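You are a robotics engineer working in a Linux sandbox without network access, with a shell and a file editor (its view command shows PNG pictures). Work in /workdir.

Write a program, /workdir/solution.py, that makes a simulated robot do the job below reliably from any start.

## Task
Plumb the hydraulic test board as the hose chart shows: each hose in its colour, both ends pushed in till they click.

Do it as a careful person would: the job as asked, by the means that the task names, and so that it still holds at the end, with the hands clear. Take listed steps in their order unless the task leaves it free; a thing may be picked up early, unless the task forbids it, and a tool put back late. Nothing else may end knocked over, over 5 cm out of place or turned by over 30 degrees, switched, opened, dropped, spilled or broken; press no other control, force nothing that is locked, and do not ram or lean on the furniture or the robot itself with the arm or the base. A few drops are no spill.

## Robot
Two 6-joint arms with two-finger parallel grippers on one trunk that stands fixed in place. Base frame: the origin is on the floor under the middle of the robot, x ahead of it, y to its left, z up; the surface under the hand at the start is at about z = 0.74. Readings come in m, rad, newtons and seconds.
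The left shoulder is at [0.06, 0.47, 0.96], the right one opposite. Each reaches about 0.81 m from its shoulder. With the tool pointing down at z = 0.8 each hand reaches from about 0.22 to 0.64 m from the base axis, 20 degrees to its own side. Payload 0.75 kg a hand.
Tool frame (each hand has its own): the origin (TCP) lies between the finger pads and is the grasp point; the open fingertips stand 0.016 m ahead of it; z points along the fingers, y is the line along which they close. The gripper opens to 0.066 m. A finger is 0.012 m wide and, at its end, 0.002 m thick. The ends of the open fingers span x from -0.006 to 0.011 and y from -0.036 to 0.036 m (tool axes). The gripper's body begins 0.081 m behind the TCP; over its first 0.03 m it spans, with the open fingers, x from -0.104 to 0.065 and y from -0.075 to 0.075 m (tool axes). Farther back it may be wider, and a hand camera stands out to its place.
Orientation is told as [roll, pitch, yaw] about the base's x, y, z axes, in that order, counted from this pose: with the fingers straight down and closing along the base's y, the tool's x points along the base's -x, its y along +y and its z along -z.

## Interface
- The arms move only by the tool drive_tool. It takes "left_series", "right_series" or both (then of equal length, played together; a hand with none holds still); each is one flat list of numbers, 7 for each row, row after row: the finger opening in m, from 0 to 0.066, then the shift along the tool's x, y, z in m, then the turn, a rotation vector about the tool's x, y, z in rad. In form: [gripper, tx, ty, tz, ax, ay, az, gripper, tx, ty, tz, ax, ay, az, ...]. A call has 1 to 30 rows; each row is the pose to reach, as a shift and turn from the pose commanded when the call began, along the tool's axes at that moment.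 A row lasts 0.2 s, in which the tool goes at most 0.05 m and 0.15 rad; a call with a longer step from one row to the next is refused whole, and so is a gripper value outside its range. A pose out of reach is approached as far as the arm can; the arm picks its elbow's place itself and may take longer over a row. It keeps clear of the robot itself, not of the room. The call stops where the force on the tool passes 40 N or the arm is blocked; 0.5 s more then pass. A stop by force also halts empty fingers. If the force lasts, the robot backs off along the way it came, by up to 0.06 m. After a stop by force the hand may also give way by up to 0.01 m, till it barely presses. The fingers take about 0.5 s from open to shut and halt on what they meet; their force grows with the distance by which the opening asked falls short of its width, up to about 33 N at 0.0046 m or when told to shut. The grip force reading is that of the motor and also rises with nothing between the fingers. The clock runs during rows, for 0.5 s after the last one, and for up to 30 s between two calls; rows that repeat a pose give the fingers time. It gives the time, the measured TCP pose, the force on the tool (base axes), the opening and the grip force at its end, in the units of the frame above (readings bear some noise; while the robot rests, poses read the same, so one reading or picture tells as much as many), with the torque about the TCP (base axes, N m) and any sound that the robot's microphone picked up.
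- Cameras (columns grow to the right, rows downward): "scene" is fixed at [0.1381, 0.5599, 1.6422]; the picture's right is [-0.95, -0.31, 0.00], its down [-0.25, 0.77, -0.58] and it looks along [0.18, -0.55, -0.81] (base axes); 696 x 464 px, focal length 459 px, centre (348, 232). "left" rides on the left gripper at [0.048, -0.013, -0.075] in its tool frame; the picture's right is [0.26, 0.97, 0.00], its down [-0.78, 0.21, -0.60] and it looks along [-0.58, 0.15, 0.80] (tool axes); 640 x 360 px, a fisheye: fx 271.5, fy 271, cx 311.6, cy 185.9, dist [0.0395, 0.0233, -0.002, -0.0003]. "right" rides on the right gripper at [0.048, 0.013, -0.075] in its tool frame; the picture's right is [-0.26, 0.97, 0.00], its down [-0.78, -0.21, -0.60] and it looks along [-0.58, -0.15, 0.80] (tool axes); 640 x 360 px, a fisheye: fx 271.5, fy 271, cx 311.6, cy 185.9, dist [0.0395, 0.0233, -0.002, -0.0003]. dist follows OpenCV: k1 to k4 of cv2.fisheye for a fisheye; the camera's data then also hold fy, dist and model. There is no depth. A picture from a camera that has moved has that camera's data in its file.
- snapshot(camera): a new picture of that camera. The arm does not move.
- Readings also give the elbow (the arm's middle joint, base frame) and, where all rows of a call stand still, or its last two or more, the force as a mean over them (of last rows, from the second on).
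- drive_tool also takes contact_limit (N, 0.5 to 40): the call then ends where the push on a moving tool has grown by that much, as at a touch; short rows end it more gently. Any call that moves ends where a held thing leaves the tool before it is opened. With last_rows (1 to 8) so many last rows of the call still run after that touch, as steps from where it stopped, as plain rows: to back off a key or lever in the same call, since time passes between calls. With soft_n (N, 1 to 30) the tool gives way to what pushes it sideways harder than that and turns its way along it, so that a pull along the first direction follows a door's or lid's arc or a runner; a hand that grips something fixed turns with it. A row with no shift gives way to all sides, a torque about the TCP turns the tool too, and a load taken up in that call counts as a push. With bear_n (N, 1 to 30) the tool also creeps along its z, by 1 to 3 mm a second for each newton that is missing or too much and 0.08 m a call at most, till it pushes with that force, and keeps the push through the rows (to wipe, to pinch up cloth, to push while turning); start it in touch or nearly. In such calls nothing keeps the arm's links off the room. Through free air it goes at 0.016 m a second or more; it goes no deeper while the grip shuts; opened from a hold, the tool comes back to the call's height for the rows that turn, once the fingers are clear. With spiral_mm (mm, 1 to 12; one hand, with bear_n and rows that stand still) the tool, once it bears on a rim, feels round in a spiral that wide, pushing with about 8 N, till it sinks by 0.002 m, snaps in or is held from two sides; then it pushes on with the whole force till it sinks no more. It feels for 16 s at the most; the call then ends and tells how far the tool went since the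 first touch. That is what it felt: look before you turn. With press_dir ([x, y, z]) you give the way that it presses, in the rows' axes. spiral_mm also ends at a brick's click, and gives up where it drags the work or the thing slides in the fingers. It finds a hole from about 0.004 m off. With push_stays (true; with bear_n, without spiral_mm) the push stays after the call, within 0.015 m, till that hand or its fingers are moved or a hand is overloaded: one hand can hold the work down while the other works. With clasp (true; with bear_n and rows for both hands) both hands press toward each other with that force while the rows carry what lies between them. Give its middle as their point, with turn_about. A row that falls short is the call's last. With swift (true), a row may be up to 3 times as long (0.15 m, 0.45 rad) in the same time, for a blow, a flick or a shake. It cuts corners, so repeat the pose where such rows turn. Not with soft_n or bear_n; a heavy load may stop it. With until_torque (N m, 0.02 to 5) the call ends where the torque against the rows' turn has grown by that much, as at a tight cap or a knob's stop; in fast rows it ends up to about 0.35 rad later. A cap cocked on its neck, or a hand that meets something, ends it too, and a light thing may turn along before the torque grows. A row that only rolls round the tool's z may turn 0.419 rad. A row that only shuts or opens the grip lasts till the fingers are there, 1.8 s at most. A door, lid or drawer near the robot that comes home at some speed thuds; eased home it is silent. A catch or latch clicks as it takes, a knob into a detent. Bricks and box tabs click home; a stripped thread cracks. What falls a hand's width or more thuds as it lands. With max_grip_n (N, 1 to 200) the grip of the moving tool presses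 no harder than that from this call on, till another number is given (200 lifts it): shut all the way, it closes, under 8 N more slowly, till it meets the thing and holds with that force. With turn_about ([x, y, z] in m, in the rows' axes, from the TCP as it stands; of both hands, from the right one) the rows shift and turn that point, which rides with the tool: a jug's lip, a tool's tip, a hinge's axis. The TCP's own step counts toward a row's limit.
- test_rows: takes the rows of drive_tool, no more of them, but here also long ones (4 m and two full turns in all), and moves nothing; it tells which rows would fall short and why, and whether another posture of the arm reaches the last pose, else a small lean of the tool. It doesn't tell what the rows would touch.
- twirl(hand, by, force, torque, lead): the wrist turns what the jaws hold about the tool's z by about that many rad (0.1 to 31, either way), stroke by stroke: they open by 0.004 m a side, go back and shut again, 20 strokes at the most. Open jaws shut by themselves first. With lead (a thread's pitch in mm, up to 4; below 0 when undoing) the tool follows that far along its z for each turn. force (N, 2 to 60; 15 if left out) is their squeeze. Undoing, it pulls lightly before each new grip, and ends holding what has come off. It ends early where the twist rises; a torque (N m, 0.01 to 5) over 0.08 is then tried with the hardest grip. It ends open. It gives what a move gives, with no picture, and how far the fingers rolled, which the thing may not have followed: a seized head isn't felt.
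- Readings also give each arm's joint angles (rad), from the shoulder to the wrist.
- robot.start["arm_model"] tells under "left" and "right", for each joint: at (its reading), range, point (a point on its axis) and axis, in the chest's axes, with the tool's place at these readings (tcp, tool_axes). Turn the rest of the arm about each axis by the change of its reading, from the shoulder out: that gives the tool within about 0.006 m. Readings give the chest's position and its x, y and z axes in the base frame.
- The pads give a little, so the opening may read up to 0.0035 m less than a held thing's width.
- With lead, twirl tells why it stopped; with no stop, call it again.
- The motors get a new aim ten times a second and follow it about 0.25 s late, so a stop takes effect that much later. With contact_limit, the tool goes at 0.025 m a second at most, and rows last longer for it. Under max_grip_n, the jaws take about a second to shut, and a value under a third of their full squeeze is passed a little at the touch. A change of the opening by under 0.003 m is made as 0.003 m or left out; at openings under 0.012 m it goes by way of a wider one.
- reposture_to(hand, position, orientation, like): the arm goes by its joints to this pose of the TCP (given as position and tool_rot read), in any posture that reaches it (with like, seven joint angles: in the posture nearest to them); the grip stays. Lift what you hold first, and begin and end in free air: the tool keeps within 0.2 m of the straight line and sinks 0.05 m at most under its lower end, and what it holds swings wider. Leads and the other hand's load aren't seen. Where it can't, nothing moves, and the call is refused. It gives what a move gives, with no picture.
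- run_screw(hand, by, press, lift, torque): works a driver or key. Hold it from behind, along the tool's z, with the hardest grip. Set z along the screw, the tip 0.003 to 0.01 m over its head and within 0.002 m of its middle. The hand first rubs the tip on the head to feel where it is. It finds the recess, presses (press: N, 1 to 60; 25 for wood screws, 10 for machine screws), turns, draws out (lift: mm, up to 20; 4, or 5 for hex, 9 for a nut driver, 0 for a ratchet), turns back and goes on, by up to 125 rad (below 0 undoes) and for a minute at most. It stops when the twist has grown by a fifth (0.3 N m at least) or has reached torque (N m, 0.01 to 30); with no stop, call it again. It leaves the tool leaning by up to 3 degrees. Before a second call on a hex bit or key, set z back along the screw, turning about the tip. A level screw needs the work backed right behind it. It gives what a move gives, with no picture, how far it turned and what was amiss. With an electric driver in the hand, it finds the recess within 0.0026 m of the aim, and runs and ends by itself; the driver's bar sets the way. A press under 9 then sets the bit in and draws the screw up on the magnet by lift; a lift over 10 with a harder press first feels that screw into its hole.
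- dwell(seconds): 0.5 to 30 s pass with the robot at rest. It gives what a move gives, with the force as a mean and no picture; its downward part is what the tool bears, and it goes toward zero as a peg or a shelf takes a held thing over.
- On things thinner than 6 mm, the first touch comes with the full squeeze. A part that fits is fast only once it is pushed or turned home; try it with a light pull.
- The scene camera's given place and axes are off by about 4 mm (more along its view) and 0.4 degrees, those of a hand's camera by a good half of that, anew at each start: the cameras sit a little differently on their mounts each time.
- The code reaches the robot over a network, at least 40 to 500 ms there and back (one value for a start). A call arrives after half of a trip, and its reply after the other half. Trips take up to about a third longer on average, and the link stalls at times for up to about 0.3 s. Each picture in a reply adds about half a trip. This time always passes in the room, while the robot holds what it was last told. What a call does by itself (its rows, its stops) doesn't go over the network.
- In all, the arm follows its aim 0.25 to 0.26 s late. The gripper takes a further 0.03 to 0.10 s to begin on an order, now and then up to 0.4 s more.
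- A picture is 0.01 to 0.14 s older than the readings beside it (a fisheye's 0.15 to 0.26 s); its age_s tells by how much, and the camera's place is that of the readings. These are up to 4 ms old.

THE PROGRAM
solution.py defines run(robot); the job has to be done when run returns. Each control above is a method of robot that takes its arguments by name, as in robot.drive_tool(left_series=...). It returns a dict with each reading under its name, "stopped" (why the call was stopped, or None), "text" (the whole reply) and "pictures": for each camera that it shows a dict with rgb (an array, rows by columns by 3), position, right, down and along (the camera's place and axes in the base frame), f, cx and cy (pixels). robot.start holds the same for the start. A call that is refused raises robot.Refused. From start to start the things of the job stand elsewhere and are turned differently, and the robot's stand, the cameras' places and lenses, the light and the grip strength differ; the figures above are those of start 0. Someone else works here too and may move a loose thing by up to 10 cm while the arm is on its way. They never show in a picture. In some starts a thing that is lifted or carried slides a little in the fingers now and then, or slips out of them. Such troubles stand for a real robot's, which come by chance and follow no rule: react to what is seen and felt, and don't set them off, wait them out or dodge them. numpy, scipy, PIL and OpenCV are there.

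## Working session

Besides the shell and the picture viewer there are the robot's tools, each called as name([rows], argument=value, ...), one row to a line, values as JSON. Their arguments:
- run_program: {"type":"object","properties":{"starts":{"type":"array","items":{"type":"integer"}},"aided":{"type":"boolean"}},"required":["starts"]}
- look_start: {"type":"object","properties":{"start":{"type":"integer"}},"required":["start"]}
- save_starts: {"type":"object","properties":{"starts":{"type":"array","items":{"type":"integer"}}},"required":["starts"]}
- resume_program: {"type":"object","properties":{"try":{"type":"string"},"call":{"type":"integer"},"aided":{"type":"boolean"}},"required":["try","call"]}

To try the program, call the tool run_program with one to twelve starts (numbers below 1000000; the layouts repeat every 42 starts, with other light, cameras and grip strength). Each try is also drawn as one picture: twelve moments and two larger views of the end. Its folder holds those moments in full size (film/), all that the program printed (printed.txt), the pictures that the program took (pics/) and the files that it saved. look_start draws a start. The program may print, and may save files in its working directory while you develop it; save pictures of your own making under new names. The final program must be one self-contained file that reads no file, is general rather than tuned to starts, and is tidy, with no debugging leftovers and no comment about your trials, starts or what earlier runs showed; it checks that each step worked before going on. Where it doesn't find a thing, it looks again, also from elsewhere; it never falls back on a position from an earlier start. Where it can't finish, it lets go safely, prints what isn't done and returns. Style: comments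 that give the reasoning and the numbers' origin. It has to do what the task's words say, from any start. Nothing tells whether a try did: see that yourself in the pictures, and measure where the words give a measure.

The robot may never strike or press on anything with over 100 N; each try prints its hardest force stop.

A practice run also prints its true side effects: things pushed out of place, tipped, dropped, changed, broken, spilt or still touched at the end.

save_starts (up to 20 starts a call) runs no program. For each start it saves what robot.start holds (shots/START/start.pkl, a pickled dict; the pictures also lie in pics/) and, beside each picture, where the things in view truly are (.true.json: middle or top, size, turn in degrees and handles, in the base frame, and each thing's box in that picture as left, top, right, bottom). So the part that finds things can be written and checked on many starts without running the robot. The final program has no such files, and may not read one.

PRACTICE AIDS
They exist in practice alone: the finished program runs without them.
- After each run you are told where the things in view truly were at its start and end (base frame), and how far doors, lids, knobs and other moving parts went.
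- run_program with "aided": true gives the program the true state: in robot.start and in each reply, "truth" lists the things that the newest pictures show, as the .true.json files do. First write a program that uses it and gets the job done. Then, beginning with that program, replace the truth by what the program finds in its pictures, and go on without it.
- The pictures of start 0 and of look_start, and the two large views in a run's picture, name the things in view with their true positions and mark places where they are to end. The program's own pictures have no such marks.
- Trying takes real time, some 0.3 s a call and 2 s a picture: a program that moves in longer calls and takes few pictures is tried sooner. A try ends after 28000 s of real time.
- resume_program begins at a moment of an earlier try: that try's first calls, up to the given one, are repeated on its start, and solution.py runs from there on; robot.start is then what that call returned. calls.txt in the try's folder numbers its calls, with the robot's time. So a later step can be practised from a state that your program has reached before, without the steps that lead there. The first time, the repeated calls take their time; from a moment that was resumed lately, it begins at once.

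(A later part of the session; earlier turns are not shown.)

```bash
cd /workdir; cat src/50_arm.py src/55_calibration.py
```

```text
# ------------------------------------------------------------------ arms
# The readings come from the motors.  The true joint angles differ from them by a constant, and
# the camera sits a little off its given mount; both are fitted from pictures of the ports.
# Outside this class, all poses and joint angles are true ones.

# A joint comes to rest short of its aim by its friction, and the loaded ones sag (rad).
FRICTION = np.array([1.3, 14.3, 8.2, 4.5, 4.7, 4.3]) / 1000
SAG = np.array([0, 18, 5.5, 0, 0, 0]) / 1000
STIFFNESS = np.array([130, 260, 260, 110, 130, 50])         # N m / rad
OPEN = 0.066
SETTLE = 3      # rows of rest before a picture, which is up to 0.26 s older than its readings


def numbers(values):
    return [float(v) for v in np.ravel(values)]


class Arm:
    def __init__(self, robot, side):
        self.robot, self.side = robot, side
        self.outward = 1 if side == "left" else -1
        self.signs = np.array([-1, 1, 1, -1, 1, -1]) if side == "left" else np.ones(6)
        self.shoulder = np.array([0.06, 0.47 * self.outward, 0.96])
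        # Out of the other arm's way, over its own side of the table.
        self.home = inverse(self.shoulder, np.array([0.33, 0.42 * self.outward, 0.98]), TOOL_DOWN)[0]
        self.gains = np.ones(3)             # the camera's white balance
        self.errors = np.zeros(12)          # joint offsets, the camera's shift and its turn
        self.sag, self.friction, self.way = SAG.copy(), FRICTION.copy(), np.zeros(6)
        self.sounds = []                    # what the microphone has picked up
        self.note(robot.start)
        self.command, self.opening = self.read - self.sag, min(self.width, OPEN)
        camera = View(robot.start["pictures"][side])
        _, _, tcp, axes = chain(self.shoulder, self.read)
        self.mount = (camera.position - tcp) @ axes, axes.T @ camera.axes

    def note(self, reply):
        axes = Rotation.from_euler("xyz", reply[f"{self.side}_tool_rot"]).as_matrix() @ TOOL_DOWN
        rough = np.delete(reply[f"{self.side}_joint angles"], 2) * self.signs
        self.read = self.angles(reply[f"{self.side}_position"], axes, rough)
        self.width = reply[f"{self.side}_gripper_width"]
        self.force = np.array(reply[f"{self.side}_ft_force"])  # dev
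        self.reply = reply  # dev
        return reply

    def call(self, control, **arguments):
        reply = getattr(self.robot, control)(**arguments)
        self.sounds += [word for word in ("snap", "pop") if word in str(reply.get("heard"))]
        if reply.get("heard"): log('HEARD', reply["heard"])  # dev
        if reply.get("stopped"): log('STOPPED', said(reply)[:200])  # dev
        return reply

    def angles(self, position, axes, rough):
        """Read joint angles (noise 2 mrad), sharpened by the read pose (0.1 mm, 0.5 mrad)."""
        q, weight = rough, np.repeat([1e4, 2e3], 3)
        for _ in range(3):
            _, _, tcp, now = chain(self.shoulder, q)
            miss = np.r_[weight * np.r_[position - tcp, turn_vector(axes @ now.T)], 200 * (rough - q)]
            q = q + np.linalg.lstsq(np.r_[weight[:, None] * jacobian(self.shoulder, q), 200 * np.eye(6)],
                                    miss, rcond=None)[0]
        return q

    @property
    def q(self):
        return self.read + self.errors[:6]

    @property
    def pose(self):
        return chain(self.shoulder, self.q)[2:]

    def posture(self, position, axes):
        return nearest_posture(self.shoulder, position, axes, self.q)

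    # -------------------------------------------------------------- seeing

    def camera(self, read, errors):
        _, _, tcp, axes = chain(self.shoulder, read + errors[:6])
        return tcp + axes @ (self.mount[0] + errors[6:9]), axes @ turn(errors[9:]) @ self.mount[1]

    def view_of(self, picture):
        view = View(picture)
        # The arm creeps a little after a move; the camera's place is fresher than the reading.
        axes = view.axes @ self.mount[1].T
        self.read = self.angles(view.position - axes @ self.mount[0], axes, self.read)
        view.arm, view.angles, view.opening, view.gains = self, self.read, self.width, self.gains
        return self.replace(view)

    def replace(self, view):
        """Put a view where the present calibration says it was taken."""
        view.position, view.axes = self.camera(view.angles, self.errors)
        view.tool = chain(self.shoulder, view.angles + self.errors[:6])[2:]
        view.hide_fingers(view.opening, *view.tool)
        return view

    def look(self):
        return self.view_of(self.call("snapshot", camera=self.side)["pictures"][self.side])

    # -------------------------------------------------------------- moving

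    def line(self, start, goal, count):
        """Postures that carry the TCP straight from `start` to `goal` while the wrist's joints
        turn evenly, which also leads smoothly past the stretched wrist."""
        share = np.linspace(0, 1, count + 1)[1:, None]
        path = start + share * (goal - start)
        a, b = chain(self.shoulder, np.array([start, goal]))[2]
        for _ in range(4):
            tcp = chain(self.shoulder, path)[2]
            jac = np.stack([(chain(self.shoulder, path + 1e-5 * e)[2] - tcp) / 1e-5 for e in np.eye(6)[:3]], -1)
            step = np.linalg.solve(np.swapaxes(jac, 1, 2) @ jac + 1e-4 * np.eye(3),
                                   np.swapaxes(jac, 1, 2) @ (a + share * (b - a) - tcp)[..., None])
            path[:, :3] += np.clip(step[..., 0], -0.4, 0.4)
        return path

    def route(self, postures, pace):
        """One posture a row through the given ones; `pace` is the TCP's step in metres."""
        path = [self.q[None]]
        for goal in postures:
            start = path[-1][-1]
            fine = np.r_[start[None], self.line(start, goal, 12)]
            _, _, tcp, axes = chain(self.shoulder, fine)
            turned = Rotation.from_matrix(np.swapaxes(axes[:-1], 1, 2) @ axes[1:]).magnitude()
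            # A row may turn the tool by 0.15 rad; the rest is room for the friction lead.
            rows = max(norm(np.diff(tcp, axis=0)).max() / pace, turned.max() / 0.11,
                       np.abs(np.diff(fine, axis=0)).max() / 0.17)
            path.append(self.line(start, goal, max(1, int(np.ceil(12 * rows)))))
        return np.concatenate(path[1:])

    def aims(self, path):
        """What to command so that the joints, lagging by friction and sag, follow `path`."""
        aims, way, turned_at = [], self.way.copy(), self.q
        for q in path:
            moved = np.abs(q - turned_at) > 0.0012
            way = np.where(moved, np.sign(q - turned_at), way)
            turned_at = np.where(moved, q, turned_at)
            aims.append(q - self.errors[:6] - self.sag + self.friction * way)
        self.way = way
        return np.array(aims)

    def send(self, aims):
        """Drive through commanded joint angles, 30 rows a call, until something stops the arm."""
        _, _, tcp, axes = chain(self.shoulder, np.r_[self.command[None], aims])
        steps = np.maximum(norm(np.diff(tcp, axis=0)) / 0.047,
                           Rotation.from_matrix(np.swapaxes(axes[:-1], 1, 2) @ axes[1:]).magnitude() / 0.14)
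        aims = np.concatenate([np.linspace(a, b, int(n) + 2)[1:]
                               for a, b, n in zip([self.command, *aims], aims, steps)])
        for part in np.array_split(aims, -(-len(aims) // 30)):
            _, _, tcp, axes = chain(self.shoulder, np.r_[self.command[None], part])
            rows = np.c_[np.full(len(part), self.opening), (tcp[1:] - tcp[0]) @ axes[0],
                         turn_vector(axes[0].T @ axes[1:])]
            reply = self.note(self.call("drive_tool", **{f"{self.side}_series": numbers(rows)}))
            if reply["stopped"]:
                self.command = self.read.copy()
                return False
            self.command = part[-1]
        return True

    def move(self, *postures, pace=0.035, opening=None, rest=1, learn=True):
        """Go through postures and stand still for `rest` rows.  Tells whether the arm got there."""
        if not np.isfinite(postures).all():
            return False
        if opening is not None:
            self.opening = float(np.clip(opening, 0, OPEN))
        start, path = self.q, self.route(postures, pace)
        aims = self.aims(path)
        done = self.send(np.r_[aims, np.tile(aims[-1], (rest, 1))])
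        miss = self.q - path[-1]
        if done and learn and np.abs(miss).max() < 0.025:
            clear = np.abs(path[-1] - path[max(0, len(path) - 6)] if len(path) > 5 else path[-1] - start) > 0.01
            self.sag += 0.3 * miss * clear
            self.friction = np.clip(self.friction - 0.15 * miss * clear * self.way, 0.3 * FRICTION, 2 * FRICTION)
        return done

    def swing(self, posture):
        """Go by the joints.  This also tells the robot afresh what is commanded."""
        aim = self.aims([posture])[0]
        _, _, tcp, axes = chain(self.shoulder, aim)
        reply = self.note(self.call(
            "reposture_to", hand=self.side, position=numbers(tcp), like=numbers(np.insert(aim * self.signs, 2, 0)),
            orientation=numbers(Rotation.from_matrix(axes @ TOOL_DOWN).as_euler("xyz"))))
        self.command = self.read.copy() if reply["stopped"] else aim
        return not reply["stopped"]

    def relax(self):
        """Aim at where the arm is, so that it neither presses nor pulls beyond its friction."""
        self.way = np.zeros(6)
        self.send(self.aims([self.q]))

    def grip(self, opening):
        self.opening = float(np.clip(opening, 0, OPEN))
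        # Fingers that scrub on the table can trip the force stop; that also takes the load off.
        if not self.send(np.tile(self.command, (2, 1))):
            self.send(np.tile(self.command, (2, 1)))


# ------------------------------------------------------------------ calibration

# What is known beforehand: joint offsets (rad), the camera's shift (m) and turn (rad).
ERROR_SPREAD = np.repeat([0.025, 0.07, 0.003, 0.005], 3)


class Calibration:
    """Fits both arms' errors and the board's place to all port rings seen so far."""

    def __init__(self, arms, board):
        self.arms, self.board, self.sightings = arms, board, []

    def count(self, arm):
        return sum(view.arm is arm for view, _, _ in self.sightings)

    def add(self, view):
        ports = self.board.to_base(PORT_POINTS)
        if self.count(view.arm) < 3:
            indices, pixels = recognise_ports(view, ports)
        else:
            indices, pixels = measure_rings(view, ports, 0.009)
            if len(indices) >= 4:
                indices, pixels = measure_rings(resect(view, ports[indices], pixels), ports, 0.002)
        if len(indices) < 4:
            return False
        kept = copy.copy(view)
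        kept.rgb = kept.free = kept.maps = None
        self.sightings.append((kept, indices, pixels))
        self.fit()
        view.arm.replace(view)
        return True

    def misses(self, x):
        ports = self.board.to_base(PORT_POINTS, x[24:])
        errors = dict(zip(self.arms, (x[:12], x[12:24])))
        return [view.placed(*view.arm.camera(view.angles, errors[view.arm])).project(ports[indices]) - pixels
                for view, indices, pixels in self.sightings]

    def fit(self):
        def residuals(x):
            return np.r_[np.concatenate(self.misses(x)).ravel() / 0.6, x[:24] / np.tile(ERROR_SPREAD, 2) / 2,
                         (x[24:] - Board().place) / 0.2]

        x = robust_fit(residuals, np.r_[self.arms[0].errors, self.arms[1].errors, self.board.place],
                       rounds=5 if len(self.sightings) < 8 else 2, scale=2.5)
        self.arms[0].errors, self.arms[1].errors, self.board.place = x[:12], x[12:24], x[24:]


# Places over the board (x, y toward the arm's own side, z; azimuth inward, lean and roll in
# degrees) that show many rings and between them turn every wrist joint far both ways.
CALIBRATION_POSES = [(0.0, 0.13, 0.9, 100, -30, -20), (0.03, 0.07, 0.86, 110, 30, -80),
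                     (0.02, 0.02, 0.86, 90, 20, 70), (-0.01, 0.01, 0.9, 90, 50, -30),
                     (0.01, -0.02, 0.88, 0, 40, -10), (0.04, 0.17, 0.86, 10, -20, 0)]
```

```bash
cd /workdir; cat src/70_hand.py
```

```text
# ------------------------------------------------------------------ one hand's skills
# A plug lies level and goes in upright.  Pinched with the fingers at 52 degrees to it, the hand
# clears the table at the pick by its one camera, and the board at the port by the other.

FIRM_ANGLE, FIRM_BACK = 52 * DEG, 0.0235    # the grip for plugging: angle, distance from the tip
PINCH = np.array([0.0, 0, 0.0137])          # where a plug's axis crosses the pads, tool frame
STRADDLE, NARROW = 0.024, 0.017             # openings that leave 6 and 2.5 mm on each side of a plug
WINDOW = np.array([0.024, 0, 0.016])        # the camera sees freely past this point by the fingertips
GOOD_SCORE = 0.58
LYING_Z = 0.0061                            # height of a plug's axis when it lies on a flat of its collar
COLOURS = sorted({colour for colour, _, _ in CHART})
TETHERED = (0, 0.92)                          # heights for a plug whose other end is in a port


def frames(z, x):
    """Right-handed axes with this z, and x as near the given one as can be."""
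    z, x = np.broadcast_arrays(unit(z), np.asarray(x, float))
    x = unit(x - dot(x, z)[..., None] * z)
    return np.stack([x, np.cross(z, x), z], -1)


def dipping(direction, dip):
    return np.cos(dip)[..., None] * heading(direction) + np.sin(dip)[..., None] * DOWN


def level(v):
    return unit(v * np.array([1, 1, 0]) + [1e-9, 0, 0])


def grasp_poses(plug, back, angle, roll, flip, deeper):
    """Tool poses that pinch a plug `back` from its tip.  `angle` lies between fingers and plug,
    `roll` tips the hand sideways from overhead, and `flip` puts the camera on the hose's side."""
    rolled = frames(plug.axis, UP + [1e-3, 0, 0]) @ about(2, roll)
    axes = rolled @ about(1, -angle) @ about(2, np.pi * flip)
    return plug.tip - back[:, None] * plug.axis - deeper[:, None] * rolled[..., 0] - axes @ PINCH, axes


def holding(held, tips, axes, toward):
    """Tool poses that put the held plug's tip at `tips`, pointing along `axes`, with the fingers
    pointing as near `toward` as that leaves them."""
    tool = frames(axes, toward) @ frames(held.axis, np.array([0, 0, 1.0])).T
    return tips - tool @ held.tip, tool


def downward(axes, roll):
    """The way down across each axis, turned about it by `roll`."""
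    return (frames(axes, DOWN) @ about(2, roll))[..., 0]


def options(*choices):
    """All combinations of (value, cost) choices: one array of values for each, and the summed cost."""
    table = np.array(list(itertools.product(*choices)), float)
    return (*table[:, :, 0].T, table[:, :, 1].sum(1))


def both_ways(*choices):
    return [(sign * degrees * DEG, cost) for degrees, cost in choices for sign in ((1, -1) if degrees else (1,))]


def clearance(points, others):
    """Level distance from each point to the nearest of the others."""
    return np.min(norm((points[..., None, :] - others)[..., :2]), -1, initial=1.0)


def hose_shows(view, points):
    pixels = view.project(points)
    return np.max([view.read(view.colour(c), pixels) for c in COLOURS], 0) * view.read(view.free, pixels) > 0.5


class Hand:
    def __init__(self, arm, room):
        self.arm, self.room, self.board = arm, room, room.board
        self.held, self.colour = None, None     # the plug in the fingers, in the tool frame
        self.firm = False                       # whether that is the grip for plugging
        self.hoses = self.lumps = np.zeros((0, 3))      # what lies on this hand's side of the table

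    def spot(self, x, outward, z=TABLE_Z):
        """A point of the board frame, with y counted toward this hand's side."""
        return self.board.to_base(np.stack(np.broadcast_arrays(x, outward * self.arm.outward, z), -1))

    def go_home(self):
        self.room.travel(self.arm, self.arm.home, self.held)

    def shift(self, by, pace=0.012, **more):
        position, axes = self.arm.pose
        return self.arm.move(self.arm.posture(position + by, axes), pace=pace, **more)

    def shifted(self, posture, by):
        _, _, position, axes = chain(self.arm.shoulder, posture)
        return nearest_posture(self.arm.shoulder, position + by, axes, posture)

    def carried(self):
        """The held plug in the base frame."""
        position, axes = self.arm.pose
        return Plug(position + axes @ self.held.tip, axes @ self.held.axis, 1, self.held.roll)

    # -------------------------------------------------------------- finding

    def view(self, target, sight, distance, like=None, along=None):
        """A picture of `target` along about this line of sight, or None if there is no room.
        The gap between the fingers can be laid `along` a direction from the target."""
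        spin, tip, tilt, far, cost = options(
            [(a, 0 if along is None else 3 * abs(a)) for a in np.arange(-6, 6) * 30 * DEG],
            both_ways((0, 0), (20, 0.6), (40, 1.5)), both_ways((0, 0), (20, 0.6), (40, 1.5)),
            [(distance, 0), (distance + 0.06, 0.7)])
        camera = self.arm.mount[0]
        ray = unit(WINDOW - camera)
        axes = (frames(sight, [1, 0, 0] if along is None else -along) @ about(0, tip) @ about(1, tilt)
                @ about(2, spin) @ frames(ray, [1, 0, 0]).T)
        positions = target - dot(axes, (camera + far[:, None] * ray)[:, None])
        _, posture = self.room.best(self.arm, positions, axes, cost, like)
        if posture is None:
            return None
        self.room.travel(self.arm, posture, opening=OPEN, rest=SETTLE)
        return self.arm.look()

    def survey(self):
        """Look over this side of the table and note where hoses and their thicker plugs lie."""
        view = self.view(self.spot(-0.015, 0.28), DOWN, 0.29, self.arm.home, heading(self.board.place[2]))
        if view:
            grid = self.spot(*np.meshgrid(np.arange(-0.09, 0.3, 0.002), np.arange(0.18, 0.38, 0.002)), TABLE_Z + 0.004)
            shows = hose_shows(view, grid)
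            self.hoses = grid[shows][::2]
            self.lumps = grid[cv2.erode(shows.astype(np.uint8), np.ones((4, 4), np.uint8), borderValue=0) > 0]
        return view

    def sunk(self, tips, axes):
        """Penalty for plugs that would reach into the board or the table."""
        points = np.stack([tips, tips - NIPPLE_END * axes, tips - BODY_END * axes])
        depth = np.array([[0.001], [0.004], [0.004]]) - (points[..., 2] - self.room.ground(points))
        return 0.3 * ramp(depth.max(0), 0, 0.01)

    def lying(self, tips, axes):
        """Penalty for plugs that don't lie flat on the table."""
        return ((tips[:, 2] - TABLE_Z - LYING_Z) / 0.025) ** 2 + (axes[:, 2] / 0.6) ** 2

    def loose(self, points):
        """Which points are over the table and apart from every plug that is home."""
        seated = np.reshape([self.board.port(name) for name in self.room.seated], (-1, 3))
        x, y, _ = self.board.from_base(points).T
        return (np.abs(y) < 0.5) & (x > -0.15) & (x < 0.4) & ((clearance(points, seated) > 0.014) | (points[:, 2] < 0.77))

    def plugs_in(self, views, colour, allowed=None, flat=False):
        def passes(points):
            return self.loose(points) & (allowed(points) if allowed else True)

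        levels, dips = ([0.746], [0]) if flat else ([0.746, 0.758, 0.772, 0.786, 0.8], [0, 0.45, 0.9])
        plugs = find_plugs(views, colour, levels, dips, passes, self.lying if flat else self.sunk)
        return [p for p in plugs if passes(p.middle[None])[0]]

    def close_look(self, colour, plug, like):
        """Two near pictures from either side of the plug, and its pose from both."""
        along = level(plug.axis)
        sight = unit(DOWN + 0.15 * along)
        views = [self.view(plug.middle, turn(side * 0.33 * along) @ sight, 0.14, like) for side in (-1, 1)]
        views = [v for v in views if v]
        if not views:
            return None, []
        near = refine_plug(views, colour, plug, 0.004, 0.15, self.sunk, rounds=16)
        if near.score < GOOD_SCORE + 0.08:
            near = max([near, *self.plugs_in(views, colour, lambda p: norm(p - plug.middle) < 0.04)],
                       key=lambda p: p.score)
        log('  close look', show(near), tell(self.arm, colour, near))  # dev
        return (near if near.score > GOOD_SCORE else None), views

    def crowded(self, views, plug, opening):
        """Whether another hose runs alongside where the fingers would sweep it up with the plug."""
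        if plug.at(FIRM_BACK)[2] > TABLE_Z + 0.012 or self.room.ground(plug.middle) > TABLE_Z:
            return False
        back, aside = np.meshgrid(np.linspace(0.016, 0.034, 7), np.linspace(0.0082, opening / 2 + 0.0015, 5))
        across = np.cross(UP, level(plug.axis))
        for side in (-across, across):
            points = (plug.at(back[..., None]) + aside[..., None] * side) * [1, 1, 0] + (TABLE_Z + 0.003) * UP
            view = max(views, key=lambda v: (v.position - plug.middle) @ side)
            if hose_shows(view, points).any(0).mean() > 0.5:
                return True
        return False

    # -------------------------------------------------------------- picking

    def grasp_for(self, plug, firm, views=()):
        """The best grasp as (posture, opening, whether it serves for plugging, its values), or None."""
        rolls = both_ways((0, 0), (15, 0.3), (30, 0.6), (45, 1.2), (60, 1.8))
        choices = [[(FIRM_BACK, 0)], [(FIRM_ANGLE, 0), (57 * DEG, 1)], rolls, [(0, 0)]] if firm else [
            [(FIRM_BACK, 0), (0.03, 0.4), (0.042, 1.5), (0.055, 2.5)],
            [(a * DEG, cost) for a, cost in ((52, 0), (70, 0), (90, 0), (110, 0.1), (128, 0.3), (35, 0.5))],
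            rolls, [(0, 0), (1, 0.1)]]
        *values, cost = options(*choices, [(0.004, 0), (0.002, 0.2), (0, 0.4)])
        # The fingertips may just touch what the plug lies on, even if it seems to lie a little low.
        body = plug.at(FIRM_BACK)
        low = min(0, body[2] - self.room.ground(body) - LYING_Z) - 0.001
        ways = [(opening, low) for opening in (STRADDLE, NARROW) if not (views and self.crowded(views, plug, opening))]
        if len(ways) < 2: log('  crowded', len(ways))  # dev
        if not firm:
            # Fingertips that stay 3 mm up pass over a hose, and still get the plug's widest line.
            ways += [(STRADDLE, low + 0.004), (STRADDLE, low)]
        for opening, room in ways:
            index, posture = self.room.best(self.arm, *grasp_poses(plug, *values), cost,
                                            opening=opening, finger_room=room)
            if posture is not None:
                return posture, opening, firm, [v[index:index + 1] for v in values]
        return self.grasp_for(plug, False, views) if firm else None

    def pick(self, colour, plug, firm):
        """Take hold of a plug that was seen about there, for plugging if `firm` and if it can be."""
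        arm = self.arm
        grasp = self.grasp_for(plug, firm)
        plug, views = self.close_look(colour, plug, grasp[0] if grasp else None)
        trailing, self.room.trailing = self.room.trailing, None     # the fingers go round this hose
        try:
            grasp = plug and self.grasp_for(plug, firm, views)
            return bool(grasp) and self.take(colour, plug, views, *grasp)
        finally:
            self.room.trailing = None if self.held else trailing

    def take(self, colour, plug, views, posture, opening, firm, values):
        arm = self.arm
        fingers = chain(arm.shoulder, posture)[3][:, 1]
        above = unit(UP - fingers[2] * fingers)             # the fingers straddle the plug all this way
        self.room.travel(arm, self.shifted(posture, 0.025 * above), opening=opening, rest=SETTLE)
        views.append(arm.look())
        plug = refine_plug(views, colour, plug, 0.0012, 0.04, self.sunk)
        now = plug_scores(views[-1:], colour, plug.tip[None], plug.axis[None], plug.roll, 0.001)[0]
        log('  above', show(plug), 'now %.2f' % now, 'firm' if firm else 'LOOSE', (np.ravel(values) * [1000, 57.3, 57.3, 1, 1000]).round(), opening, posture.round(2))  # dev
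        if now < 0.45:                                      # it is no longer where it was
            return False
        position, axes = (v[0] for v in grasp_poses(plug, *values))
        arm.move(arm.posture(position, axes), pace=0.006, rest=SETTLE)
        miss = position - arm.pose[0]
        if norm(miss[:2]) > 0.002 or not -0.004 < miss[2] < 0.002:
            arm.move(arm.posture(position + 0.012 * above, axes), pace=0.012, rest=0, learn=False)
            arm.move(arm.posture(position + miss * [0.7, 0.7, 0.4], axes), pace=0.005, rest=SETTLE, learn=False)
        views.append(arm.look())
        plug = refine_plug(views, colour, plug, 0.001, 0.03, self.sunk)
        position, axes = views[-1].tool
        arm.grip(0)
        # The pads draw the plug onto their middle plane.
        self.held = Plug((plug.tip - position) @ axes * [1, 0, 1], plug.axis @ axes * [1, 0, 1], roll=plug.roll)
        self.colour, self.firm = colour, firm and arm.width > 0.0095
        log('  picked', show(plug), tell(arm, colour, plug), 'miss', (miss * 1000).round(1), inhand(self.held), 'y %.1f' % ((plug.at(0.023) - position) @ axes[:, 1] * 1000), 'w', arm.width)  # dev
        if not 0.001 < arm.width < 0.0135:                  # nothing, or a hose along with the plug
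            self.let_go(above)
            return False
        self.lumps = self.lumps[norm(self.lumps - plug.middle) > 0.025]
        self.shift(0.03 * above, rest=0)
        return self.still_held()

    def still_held(self):
        if self.arm.width < 0.001:
            log('LOST')  # dev
            self.held = None
        return self.held is not None

    def let_go(self, away):
        self.arm.grip(STRADDLE)
        self.held = None
        self.shift(0.035 * away, rest=0)

    # -------------------------------------------------------------- carrying and laying down

    def dangle(self, over, pointing, heights=(0, 1.1)):
        """Lift the held end till the other hangs just above `over`.  That end hangs 0.2 m lower,
        and from 0.13 m behind a level plug to 0.06 m behind an upright one."""
        swing, dip, roll, short, cost = options(
            both_ways((0, 0), (20, 0.3), (40, 0.8), (70, 2)), [(d * DEG, 0) for d in (0, 20, 45, 65)],
            both_ways((0, 0), (25, 0.3), (50, 0.8)), [(0, 0), (0.04, 1.5), (0.08, 3), (0.14, 5)])
        direction = azimuth(pointing) + swing
        axes = dipping(direction, dip)
        tips = over + heading(direction) * (0.13 - 0.045 * dip + short)[:, None] + 0.215 * UP
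        _, posture = self.room.best(self.arm, *holding(self.held, tips, axes, downward(axes, roll)), cost,
                                    opening=STRADDLE)
        if posture is None: log('NO DANGLE')  # dev
        if posture is not None:
            self.room.travel(self.arm, posture, self.held, heights, pace=0.025, rest=2)
            log('  dangle', show(self.carried()), posture.round(2))  # dev
        return self.still_held()

    def place_for(self, middles, directions, cost):
        """The posture that lays the held plug down at the best of these places, and that plug."""
        which, roll, extra = options(list(enumerate(cost)), both_ways((0, 0), (15, 0.3), (30, 0.8), (45, 1.5)))
        axes, middles = heading(directions[which.astype(int)]), middles[which.astype(int)]
        tips = middles * [1, 1, 0] + np.outer(self.room.ground(middles) + LYING_Z, UP) + axes * PLUG_LENGTH / 2
        positions, tools = holding(self.held, tips, axes, downward(axes, roll))
        for lift in (0.001, 0.004, 0.008, 0.016):
            index, posture = self.room.best(self.arm, positions + lift * UP, tools, extra,
                                            opening=STRADDLE, finger_room=0)
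            if posture is not None:
                return posture, Plug(tips[index], axes[index], 1)
        return None, None

    def lay(self, middles, directions, cost, tethered=False, heights=(0, 1.1)):
        """Lay the held plug down, the hose in line behind it.  Gives the plug as it should lie."""
        posture, plug = self.place_for(middles, directions, cost)
        if posture is None:
            log('NO PLACE')  # dev
            return None
        if not tethered:
            tail = plug.middle - 0.3 * plug.axis            # a little too far, so that it is drawn straight
            if not self.dangle(tail * [1, 1, 0] + self.room.ground(tail) * UP, plug.axis, heights):
                return None
        self.room.travel(self.arm, self.shifted(posture, 0.03 * UP), self.held, TETHERED, pace=0.025, rest=0)
        self.arm.move(posture, pace=0.008)
        if not self.still_held():
            return None
        self.let_go(UP)
        log('  laid', show(plug), posture.round(2))  # dev
        self.lumps = np.r_[self.lumps, plug.at(np.linspace(0.01, 0.03, 3)[:, None])]
        return plug

    def park(self, heights=(0, 1.1)):
        """Lay a free hose on this side like the others: plug toward the robot, in a clear place,
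        as far out as the table allows, where loose ends won't land on it."""
        x, y, swing, cost = options([(x, 8 * x) for x in np.arange(-0.03, 0.09, 0.02)],
                                    [(y, 12 * (0.36 - y)) for y in np.arange(0.22, 0.365, 0.02)], [(0, 0)])
        middles, direction = self.spot(x, y), self.board.place[2] + np.pi + swing
        lane = middles[:, None] - heading(direction)[:, None] * np.arange(0.03, 0.16, 0.015)[:, None]
        cost += (4 * ramp(clearance(middles, self.hoses), 0.028, 0.01) + 4 * ramp(clearance(middles, self.lumps), 0.045, 0.02)
                 + 1.5 * ramp(clearance(lane, self.lumps).min(1), 0.025, 0.01))
        return self.lay(middles, direction, cost, heights=heights)

    def landings(self, name, reach):
        """Places, directions and costs for the loose end of a hose that is in this port.  Hoses on
        the table run across it, which does no harm; other plugs and the board's blocks do."""
        directions = self.board.place[2] + self.arm.outward * np.arange(60, 110, 4) * DEG
        middles = self.board.port(name) * [1, 1, 0] + reach * heading(directions) + (TABLE_Z + LYING_Z) * UP
        local = self.board.from_base(middles)
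        return middles, directions, (
            3 * ramp(clearance(middles, self.lumps), 0.045, 0.015) + 8 * np.abs(local[:, 0] - 0.02)
            + 2 * ramp(block_distance(local, BOARD_BLOCKS[2:]), 0.04, 0) + 3 * ramp(local[:, 0], -0.02, -0.06))

    def put_aside(self, anchor):
        """Lay the held plug where it can be taken afresh; `anchor` is the port of its other end."""
        plug = self.lay(*self.landings(anchor, 0.21), tethered=True) if anchor else self.park()
        if self.held:
            self.set_down()
        return plug

    def set_down(self):
        """Lower the held plug to whatever is under it, as far as there is room, and let go."""
        path = [self.shifted(self.arm.q, drop * DOWN) for drop in np.arange(0, 0.3, 0.005)]
        fingers, body, _ = self.room.gaps(self.arm, np.nan_to_num(path), STRADDLE, self.held)
        clear = np.cumprod(np.isfinite(path).all(1) & (np.minimum(fingers, body) > 0.004))
        if clear.sum() > 1:
            self.arm.move(path[clear.sum() - 1], pace=0.02)
        self.let_go(UP)

    # -------------------------------------------------------------- plugging

    def port_posture(self, name, other_end):
        """The posture with the held plug home in this port.  The hand leans over its own side,
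        and the hose, which runs to `other_end`, should pass beside the hand's broad rail."""
        arm, port = self.arm, self.board.port(name)
        directions = -arm.outward * np.arange(0, 135, 5) * DEG
        positions, axes = holding(self.held, port + SEAT_DEPTH * DOWN, DOWN, heading(directions))
        # With the wrist stretched, small steps of the tool take large ones of its joints.
        stretched = ramp(np.nan_to_num(inverse(arm.shoulder, positions, axes)[:, 0, 4]), 0.4, 0.15)
        over_hand = ramp(np.arccos(-heading(directions) @ level(other_end - port)), 80 * DEG, 35 * DEG)
        like = inverse(arm.shoulder, self.spot(0, 0.1, 0.8), leaning(-arm.outward * 45 * DEG, FIRM_ANGLE))[0]
        return self.room.best(arm, positions, axes, 3 * stretched + 2 * over_hand, like,
                              opening=STRADDLE, finger_room=0.001)[1]

    def check_hold(self, view):
        """Follow a plug that has slid along or swung round the pinch.  Tells if it can still be pushed."""
        slide, swing = (a.ravel() for a in np.meshgrid(np.linspace(-0.012, 0.012, 49), np.arange(-30, 31, 3) * DEG))
        axes = about(1, swing) @ self.held.axis
        tips = PINCH + about(1, swing) @ (self.held.tip - PINCH) + slide[:, None] * axes
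        position, tool = view.tool
        scores = plug_scores([view], self.colour, position + tips @ tool.T, axes @ tool.T, 0.26, 0.0008)
        raw = int(scores.argmax())  # dev
        scores -= 0.04 * (swing != 0)                       # a swing shows only faintly from here
        k = int(scores.argmax())
        log('  hold: slide %.1f swing %.0f score %.2f (raw %.1f %.0f) w %.4f' % (slide[k] * 1000, swing[k] / DEG, scores[k], slide[raw] * 1000, swing[raw] / DEG, self.arm.width), tell(self.arm, self.colour, self.carried()))  # dev
        if abs(slide[k]) > 0.001 or swing[k]:
            self.held = Plug(tips[k], axes[k])
        return (self.arm.width > 0.0095 and abs(swing[k]) < 8 * DEG
                and 0.017 < (self.held.tip - PINCH) @ self.held.axis < 0.0305)

    def port_in(self, view, name):
        """Where the port is by the rings near it in this picture, trusting the calibration to 1 mm."""
        ports, port = self.board.to_base(PORT_POINTS), self.board.port(name)
        ports = ports[norm(ports - port) < 0.09]
        indices, pixels = measure_rings(view, ports, 0.006)

        def residuals(x):
            return np.r_[(view.project(ports[indices] + x) - pixels).ravel(), x / 0.001]

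        shift = robust_fit(residuals, np.zeros(3), rounds=2, scale=3)
        log('  rings', len(indices), (shift * 1000).round(1))  # dev
        return port + shift

    def press(self, steps, slack):
        """Move the plug through rows of (down, load, ahead): metres down, newtons that it may meet,
        and metres the way the fingers point.  Each joint is sent ahead by what it will yield
        under the load, or the hand would veer off and tip the plug over."""
        arm = self.arm
        position, axes = arm.pose
        down, load, ahead = np.array(steps, float).T
        goals = position + np.outer(down, DOWN) + np.outer(ahead, level(axes[:, 2]))
        give = jacobian(arm.shoulder, arm.q).T @ np.r_[DOWN, np.cross(axes @ self.held.tip, DOWN)] / STIFFNESS
        snaps = arm.sounds.count("snap")
        arm.send(arm.aims([arm.posture(goal, axes) for goal in goals]) + slack + np.outer(load, give))
        return arm.sounds.count("snap") > snaps

    def plug_in(self, name, other_end, heights):
        """Put the held plug into a port.  True once it has clicked and the fingers are off it."""
        arm = self.arm
        posture = self.port_posture(name, other_end)
        if posture is None:
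            log('NO PORT POSTURE')  # dev
            return False
        toward = level(chain(arm.shoulder, posture)[3][:, 2])
        log('  port', name, 'az %.0f' % (azimuth(toward) / DEG), posture.round(2))  # dev

        def over(point, height):
            position, axes = holding(self.held, point + height * UP, DOWN, toward)
            return nearest_posture(arm.shoulder, position, axes, posture)

        def note(tag):  # dev
            d = (self.carried().tip - port) * 1000; log('  %-6s tip %.1f %.1f %.1f' % (tag, d @ toward, d @ np.cross(UP, toward), d[2]), arm.force)  # dev

        port = self.board.port(name)
        self.room.travel(arm, over(port, 0.045), self.held, heights, pace=0.025, rest=0)
        pushes = 0
        for ahead, aside in SEARCH:
            arm.move(over(port, 0.02), pace=0.012, rest=SETTLE)
            if not self.still_held():
                return False
            view = arm.look()
            if not self.check_hold(view):
                return False
            port = self.port_in(view, name)
            arm.move(over(port + ahead * toward + aside * np.cross(UP, toward), 0.004), pace=0.008)
            note('hover')  # dev
            slack = arm.command - arm.aims([arm.q])[0]
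            gap = self.carried().tip[2] - port[2]
            home = self.press([(gap, 0, 0), (gap + 0.003, 2, 0), (gap + 0.005, 5, 0), (gap + 0.005, 7, 0)], slack)
            note('probe')  # dev
            # On the rim a hard push would only tip the plug over; in the bore it sinks about 3 mm.
            if not home and port[2] - self.carried().tip[2] > 0.0018:
                left = SEAT_DEPTH - (port[2] - self.carried().tip[2])
                home = self.press([(left / 3, 10, 0), (left * 2 / 3, 16, 0), (left, 22, 0), (left, 22, 0)], slack)
                note('push')  # dev
                if not home:
                    home = self.press([(0.002, 22, step / 1000) for step in (-1, -2, -3, -3, -1.5, 0, 1.5, 3)], slack)
                    note('rock')  # dev
                pushes += 1
            arm.relax()
            if home:
                self.room.seated[name] = self.colour
                self.let_go(-arm.pose[1][:, 2])
                return True
            self.shift(0.012 * UP, pace=0.006, rest=0, learn=False)
            if pushes == 3:
                break
        self.shift(0.02 * UP, rest=0)
        return False


# Where to try for the bore, along and across the fingers (m).  Its funnel is good for 3 mm, and
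# the plug's place in the fingers is least sure along the camera's line of sight.
SEARCH = [(0, 0), (0.003, 0), (-0.003, 0), (0, 0.003), (0, -0.003), (0.006, 0), (-0.006, 0)]
```

```bash
cd /workdir; cat src/60_room.py src/80_job.py
```

```text
# ------------------------------------------------------------------ keeping clear
# Everything fixed is a block that stands on the floor: x from, x to, y from, y to, top, in the
# board frame.  The hand is a cloud of points on its skin.

def around(x, y, half, top):
    return x - half, x + half, y - half, y + half, top


BOARD_BLOCKS = [
    (-1, 1, -1, 1, TABLE_Z), (-0.045, 0.255, -0.175, 0.175, PLATE_Z),
    (-0.026, 0.016, -0.155, 0.155, PORT_Z),                                         # manifold
    *[(0.016, 0.036, y - 0.013, y + 0.013, 0.774) for y in (0.038, -0.038, -0.114)],   # valves
    (0.09, 0.13, 0.106, 0.154, PORT_Z), (0.045, 0.09, 0.117, 0.143, 0.778),         # pump, motor
    (0.156, 0.239, 0.083, 0.163, PORT_Z), around(0.222, 0.142, 0.01, 0.79),         # tank, cap
    *[(0.072, 0.168, y - 0.013, y + 0.013, PORT_Z) for y in (0.035, -0.045, -0.125)],  # cylinders
    *[(0.168, 0.225, y - 0.006, y + 0.006, 0.771) for y in (0.035, -0.045, -0.125)]]   # their rods
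# The chart leans back, so it is a flight of steps; then the wall and the neighbours' things.
ROOM_BLOCKS = [
    *[(x, 1, -0.215, 0.215, top) for x, top in ((0.278, 0.8), (0.3, 0.87), (0.324, 0.94), (0.348, 1.05))],
    (0.435, 1, -1, 1, 3), (0.295, 1, -1, -0.405, 1.05), (-0.05, 1, -1, -0.55, 0.95), (-0.05, 1, 0.56, 1, 0.9)]
STAND_X, STAND_Z = 0.19, 0.835              # front and top of the slab that the arms stand on
SEAT_DEPTH = NIPPLE_END                     # a plug is home when its collar meets the port


def block_distance(points, blocks):
    """Distance from each point to the nearest block; negative inside one."""
    x, y, z = (points[..., k, None].astype(np.float32) for k in range(3))
    x0, x1, y0, y1, top = np.array(blocks, np.float32).T
    dx, dy, dz = np.maximum(x0 - x, x - x1), np.maximum(y0 - y, y - y1), z - top
    outside = np.sqrt(np.maximum(dx, 0) ** 2 + np.maximum(dy, 0) ** 2 + np.maximum(dz, 0) ** 2)
    return (outside + np.minimum(np.maximum(np.maximum(dx, dy), dz), 0)).min(-1)


def hand_points(opening):
    """Tool-frame points of the fingers, and of the body with its rail and its two cameras."""
    z = np.array([0.016, 0.008, 0, -0.01, -0.02, -0.035, -0.05, -0.075])
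    near, far, thick = (np.interp(-z, [-0.016, 0.02, 0.05, 0.08], v) for v in (
        [-0.006, -0.012, -0.027, -0.027], [0.01, 0.018, 0.025, 0.025], [0.002, 0.018, 0.026, 0.04]))
    fingers = [np.c_[x, side * (opening / 2 + y), z] for side in (-1, 1) for x, y in (
        (near, 0 * z), (far, 0 * z), (near, thick), (far, thick), ((near + far) / 2, thick))]
    body = [(x, y, z) for profile, half, count in (
        ([(-0.022, -0.081), (0.022, -0.081), (-0.022, -0.102), (0.022, -0.102)], 0.075, 9),
        ([(-0.099, -0.095), (-0.062, -0.112), (-0.11, -0.117), (-0.073, -0.135)], 0.021, 3),
        ([(0.057, -0.072), (0.065, -0.085), (0.043, -0.076)], 0.023, 5),
        ([(x, z) for x in (-0.04, 0.035) for z in (-0.135, -0.17, -0.2, -0.23)], 0.035, 3))
        for x, z in profile for y in np.linspace(-half, half, count)]
    return np.concatenate(fingers), np.array(body)


class Room:
    def __init__(self, board):
        self.board = board
        self.seated = {}                    # port: colour of the plug in it
        self.trailing = None                # port and loose end of a hose that is half done

    def ground(self, points):
        """Height of what lies under each point."""
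        p, b = self.board.from_base(points)[..., None, :], np.array(BOARD_BLOCKS)
        over = (p[..., 0] > b[:, 0]) & (p[..., 0] < b[:, 1]) & (p[..., 1] > b[:, 2]) & (p[..., 1] < b[:, 3])
        return np.where(over, b[:, 4], TABLE_Z).max(-1)

    def distance(self, points):
        plugs = [around(*PORTS[name], COLLAR_R, PORT_Z + PLUG_LENGTH - SEAT_DEPTH) for name in self.seated]
        return np.minimum(block_distance(self.board.from_base(points), BOARD_BLOCKS + ROOM_BLOCKS + plugs),
                          block_distance(points, [(-1, STAND_X, -1, 1, STAND_Z)]))

    def hose_distance(self, points):
        """Distance to the arches of the hoses on the board, which rise to about 0.91."""
        spans = [(PORTS[a], PORTS[b], (0.87, 0.9, 0.91, 0.915, 0.91, 0.9, 0.87))
                 for _, a, b in CHART if a in self.seated and b in self.seated]
        if self.trailing:
            port, end = self.trailing
            spans.append((PORTS[port], self.board.from_base(end)[:2], (0.86, 0.875, 0.87, 0.85, 0.82, 0.78, 0)))
        arches = [around(*xy, 0.01, top) for a, b, tops in spans for xy, top in zip(np.linspace(a, b, 7), tops)]
        return block_distance(self.board.from_base(points), arches + [(9, 9, 9, 9, 0)])

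    def gaps(self, arm, q, opening, load=None):
        """For postures q: the room left at the fingers, at the rest of the arm, and to the hoses."""
        elbow, wrist, tcp, axes = chain(arm.shoulder, q)
        fingers, body = hand_points(opening)
        if load is not None:
            fingers = np.r_[fingers, [load.tip, load.at(NIPPLE_END)]]
        fingers, body = (tcp[..., None, :] + p @ np.swapaxes(axes, -1, -2) for p in (fingers, body))
        forearm = wrist[..., None, :] + np.linspace(0, 1, 6)[:, None] * (elbow - wrist)[..., None, :]
        return (self.distance(fingers).min(-1),
                np.minimum(self.distance(body).min(-1), self.distance(forearm).min(-1) - 0.04),
                np.minimum(self.hose_distance(fingers).min(-1), self.hose_distance(body).min(-1)))

    def rate(self, arm, positions, axes, opening=OPEN, finger_room=0.012):
        """Postures (n, 2, 6) for tool poses and how awkward each is; infinite if it won't do."""
        q = inverse(arm.shoulder, positions, axes)
        spare = spare_range(q)
        usable = np.nan_to_num(spare, nan=-1).min(-1) > 0.08
        fingers, body, hoses = self.gaps(arm, q[usable], opening)
        cost = np.full(usable.shape, np.inf)
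        cost[usable] = np.where(
            (fingers > finger_room) & (body > 0.004),
            ramp(spare[usable], 0.45, 0).sum(-1) + ramp(body, 0.02, 0) + 2 * ramp(hoses, 0.01, -0.03), np.inf)
        return q, cost

    def best(self, arm, positions, axes, cost=0.0, like=None, **room):
        """Index and posture of the easiest of these tool poses, or (None, None)."""
        q, total = self.rate(arm, *np.broadcast_arrays(positions, axes[..., 0])[:1], axes, **room)
        total += np.reshape(cost, (-1, 1)) + 0.15 * np.nan_to_num(
            np.abs(q - (arm.q if like is None else like)).sum(-1) + np.abs(q[..., 3]))
        i, j = np.unravel_index(total.argmin(), total.shape)
        return (i, q[i, j]) if np.isfinite(total[i, j]) else (None, None)

    def travel(self, arm, goal, load=None, heights=(0, 1.1), **options):
        """Go to a posture by the shortest way that keeps clear.  If need be the hand first rises,
        to somewhere between `heights`; with a lower one above zero it has to."""
        def raised(q, height):
            _, _, tcp, axes = chain(arm.shoulder, q)
            for pull in (0, 0.03, 0.06, 0.1, 0.15):
                lifted = tcp + max(height - tcp[2], 0) * UP + pull * unit((arm.shoulder - tcp) * [1, 1, 0])
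                p = nearest_posture(arm.shoulder, lifted, axes, q)
                if np.all(spare_range(p) > 0.05) and np.abs(p - q).max() < 1.2:
                    return p
            return q

        def trouble(stops):
            path = np.concatenate([arm.line(a, b, 10) for a, b in zip([arm.q, *stops], stops)])
            fingers, body, hoses = self.gaps(arm, path, max(arm.width, options.get("opening", 0)), load)
            steps = norm(np.diff(chain(arm.shoulder, np.r_[arm.q[None], path])[2], axis=0))
            steps += 0.1 * np.abs(np.diff(np.r_[arm.q[None], path], axis=0)).max(1)
            gap = np.minimum(fingers, body)
            return steps @ (1 + 20 * ramp(gap, 0.025, 0) ** 2 + 500 * ramp(gap, 0.002, -0.01)
                            + 30 * ramp(hoses, 0.02, -0.01))

        low = max(heights[0], min(arm.pose[0][2], chain(arm.shoulder, goal)[2][2]))
        levels = [h for h in (0.82, 0.86, 0.9, 0.95, 1.01, 1.06) if low < h < heights[1]]
        ways = [[raised(arm.q, h), raised(goal, h), goal] for h in levels]
        if not (heights[0] and ways):
            ways.append([goal])
        if heights[1] > 1:
            ways += [[raised(arm.q, h), arm.home, raised(goal, h), goal] for h in levels[-2:] or [0]]
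        stops = min(ways, key=trouble)
        stops = [b for a, b in zip([arm.q, *stops], stops) if np.abs(a - b).max() > 1e-3] or [goal]
        if trouble(stops) > 4: log('TROUBLE', trouble(stops), len(stops))  # dev
        return arm.move(*stops, **options)


# ------------------------------------------------------------------ the order of work
# Each hand starts in the middle of the board and works outward, so it never has to reach
# through a finished hose.  Neither reaches the far ports of the other, so hoses that lie on
# the wrong side are passed over first, while the manifold's top is still bare.

ROWS = {"left": CHART[4::-1], "right": CHART[5:]}

# Where to look when a hose isn't at its side's usual place (x, y outward in the board frame).
LOOKOUTS = [(0.06, 0.22), (0.06, 0.33), (0.02, 0.12), (0.2, 0.28), (0.15, 0.1), (0.03, -0.05), (0.0, 0.42), (-0.09, 0.2)]


class Job:
    def __init__(self, robot):
        self.robot, self.board = robot, Board()
        self.room = Room(self.board)
        self.hands = [Hand(Arm(robot, side), self.room) for side in ("left", "right")]

    # -------------------------------------------------------------- getting ready

    def calibrate(self):
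        arms = [hand.arm for hand in self.hands]
        calibration = Calibration(arms, self.board)
        for arm in arms:
            calibration.add(arm.view_of(self.robot.start["pictures"][arm.side]))
        for arm in arms[::-1]:
            arm.swing(arm.home)
        for hand in self.hands:
            arm, greys = hand.arm, []
            for higher in (0, 0.03, 0.06):
                for x, y, z, inward, lean, roll in CALIBRATION_POSES:
                    axes = leaning(-arm.outward * inward * DEG, lean * DEG) @ about(2, arm.outward * roll * DEG)
                    _, posture = self.room.best(arm, hand.spot(x, y, z + higher)[None], axes[None])
                    if posture is not None and arm.move(posture, rest=SETTLE):
                        view = arm.look()
                        if calibration.add(view):
                            greys += self.manifold_greys(view)
                if calibration.count(arm) >= 5:
                    break
            else:
                return False
            if greys:
                arm.gains = 1 / np.median(greys, 0)
            log(arm.side, (arm.errors * np.repeat([57.3, 57.3, 1000, 57.3], 3)).round(1), self.board.place, arm.gains.round(3))  # dev
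            hand.go_home()
        log(np.array([np.sqrt((m ** 2).mean()) for m in calibration.misses(np.r_[arms[0].errors, arms[1].errors, self.board.place])]).round(2))  # dev
        return True

    def manifold_greys(self, view):
        """The bare metal between the ports is grey, so its tint is the camera's."""
        points = self.board.to_base([(0, y, PORT_Z) for y in np.linspace(-0.114, 0.114, 7)])
        samples = view.read(view.rgb, view.project(points)).astype(float)[view.sees(points) > 0.9]
        return [rgb / rgb.mean() for rgb in samples if rgb.min() > 60 and rgb.max() < 240]

    # -------------------------------------------------------------- finding and taking

    def near_ends(self, hand, view, colour):
        """The plugs of this colour that lie toward the robot on a hand's side, innermost first."""
        def beside(points):
            x, y, _ = self.board.from_base(points).T
            return (y * hand.arm.outward > 0.18) & (x < 0.19)

        plugs = hand.plugs_in([view], colour, beside, flat=True) if view else []
        log(' near ends', colour, [show(p) for p in plugs])  # dev
        return sorted((p for p in plugs if p.score > GOOD_SCORE), key=lambda p: abs(p.middle[1] - self.board.place[1]))

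    def free_ends(self, hand, colour):
        """Ends of a hose that is in no port yet: from the usual view, then from farther afield."""
        yield from self.near_ends(hand, hand.survey(), colour)
        for x, y in LOOKOUTS:
            view = hand.view(hand.spot(x, y), DOWN, 0.22)
            plugs = hand.plugs_in([view], colour) if view else []
            log(' lookout', x, y, [show(p) for p in plugs])  # dev
            yield from (p for p in plugs if p.score > GOOD_SCORE - 0.06)

    def tethered_ends(self, hand, colour, anchor, expected):
        """The loose end of the hose in port `anchor`.  A hose leaves a plug straight for 3 cm or so,
        and what is left of it has to span the rest; that rules out other hoses of its colour."""
        port = self.board.port(anchor)
        top = port + (PLUG_LENGTH - SEAT_DEPTH + 0.03) * UP
        around_port = [port + 0.14 * heading(azimuth(expected - port) + a * DEG) for a in (0, 50, -50, 100, -100, 180)]
        for spot in [expected, *around_port]:
            view = hand.view(spot * [1, 1, 0] + 0.755 * UP, DOWN, 0.22, hand.arm.home)
            plugs = hand.plugs_in([view], colour, lambda p: norm(p - port) < HOSE_LENGTH + 0.03) if view else []
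            log(' loose end?', [show(p) + tell(hand.arm, colour, p) for p in plugs])  # dev
            plugs = [p for p in plugs if p.score > GOOD_SCORE - 0.06
                     and norm(p.at(PLUG_LENGTH + 0.03) - top) < HOSE_LENGTH - 0.05]
            yield from sorted(plugs, key=lambda p: -p.score - 0.2 * p.axis @ level(p.middle - port))

    def fetch(self, hand, colour, firm, search, known=None):
        """Take a plug.  Each failed try may have moved things, so the search then starts afresh."""
        failed = []
        for _ in range(5):
            plug = known or next((p for p in search() if sum(norm(p.middle - f) < 0.015 for f in failed) < 2), None)
            if plug is None:
                return False
            if hand.pick(colour, plug, firm):
                return True
            known = None
            failed.append(plug.middle)
        return False

    # -------------------------------------------------------------- passing over

    def give(self, colour, giver, taker):
        """Lay one end of a hose along the manifold, where both hands reach.  Gives that plug."""
        log('== give', colour, giver.arm.side)  # dev
        laid = None
        if self.fetch(giver, colour, False, lambda: self.free_ends(giver, colour)):
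            middles = taker.spot(-0.005, np.linspace(-0.1, 0.1, 11), PORT_Z)
            across = np.full(len(middles), self.board.place[2] + taker.arm.outward * np.pi / 2)
            laid = giver.lay(middles, across, 15 * np.abs(middles[:, 1] - 0.05 * taker.arm.outward))
            if giver.held:
                giver.set_down()
        giver.go_home()
        return laid

    def receive(self, colour, taker, laid):
        """Take that end, lift the hose clear of the board and lay it with the taker's own."""
        log('== receive', colour, taker.arm.side)  # dev
        taker.survey()
        if self.fetch(taker, colour, False, lambda: self.ends_on_board(taker, colour), laid):
            taker.park(heights=(1.0, 1.1))
            if taker.held:
                taker.set_down()
        taker.go_home()

    def ends_on_board(self, hand, colour):
        for x, y in ((0, 0), (0, 0.1), (0, -0.1), (0.1, 0)):
            view = hand.view(hand.spot(x, y, 0.76), DOWN, 0.2)
            plugs = hand.plugs_in([view], colour, lambda p: np.abs(self.board.from_base(p)[:, 1]) < 0.18) if view else []
            log(' on board', x, y, [show(p) for p in plugs])  # dev
            yield from (p for p in plugs if p.score > GOOD_SCORE - 0.06)

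    def passes(self):
        """The hoses that lie on the wrong side, as (colour, giver, taker), the last needed first."""
        spare = {}
        for hand in self.hands:
            view = hand.survey()
            for colour in COLOURS:
                spare[hand, colour] = (sum(p.axis[0] < 0 for p in self.near_ends(hand, view, colour))
                                       - sum(row[0] == colour for row in ROWS[hand.arm.side]))
            hand.go_home()
        passes = []
        for taker, giver in (self.hands[::-1], self.hands):
            for colour in dict.fromkeys(row[0] for row in ROWS[taker.arm.side][::-1]):
                # A hose that the giver has no use for is worth a search even if it wasn't seen.
                unused = all(row[0] != colour for row in ROWS[giver.arm.side])
                count = max(spare[giver, colour], -spare[taker, colour]) if unused else min(
                    spare[giver, colour], -spare[taker, colour])
                passes += [(colour, giver, taker)] * count
        return passes

    # -------------------------------------------------------------- plumbing

    def connect(self, hand, colour, ports):
        room, known, landing = self.room, None, None
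        for _ in range(8):
            free = [name for name in ports if name not in room.seated]
            if not free:
                break
            anchor = next((name for name in ports if name in room.seated), None)
            log('== plug', colour, free[0], 'anchor', anchor)  # dev
            if anchor:
                middles, _, cost = hand.landings(anchor, 0.19)
                landing = room.trailing[1] if room.trailing else middles[cost.argmin()]
                found = self.fetch(hand, colour, True, lambda: self.tethered_ends(hand, colour, anchor, landing), known)
            else:
                found = self.fetch(hand, colour, True, lambda: self.free_ends(hand, colour), known)
            known = None
            if not found:
                break
            if hand.firm and anchor:
                hand.plug_in(free[0], self.board.port(anchor), TETHERED)
            elif hand.firm:
                # Lifted clear and lowered again, the other end lands where it can be taken.
                middles, _, cost = hand.landings(free[0], 0.2)
                landing = middles[cost.argmin()]
                log('  landing', landing.round(3))  # dev
                if hand.dangle(landing, hand.carried().axis) and hand.plug_in(free[0], landing, (0, 0)):
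                    room.trailing = free[0], landing
            if hand.held:
                known = hand.put_aside(anchor)
            checkpoint(self)  # dev
        room.trailing = None

    def work(self):
        if not self.calibrate():
            print("The ports could not be found.")
            return
        for colour, giver, taker in self.passes():
            self.receive(colour, taker, self.give(colour, giver, taker))
        for hand in self.hands:
            for colour, *ports in ROWS[hand.arm.side]:
                self.connect(hand, colour, ports)
            hand.go_home()


def run(robot):
    job = Job(robot)
    job.work()
    print(sorted(job.room.seated))
```

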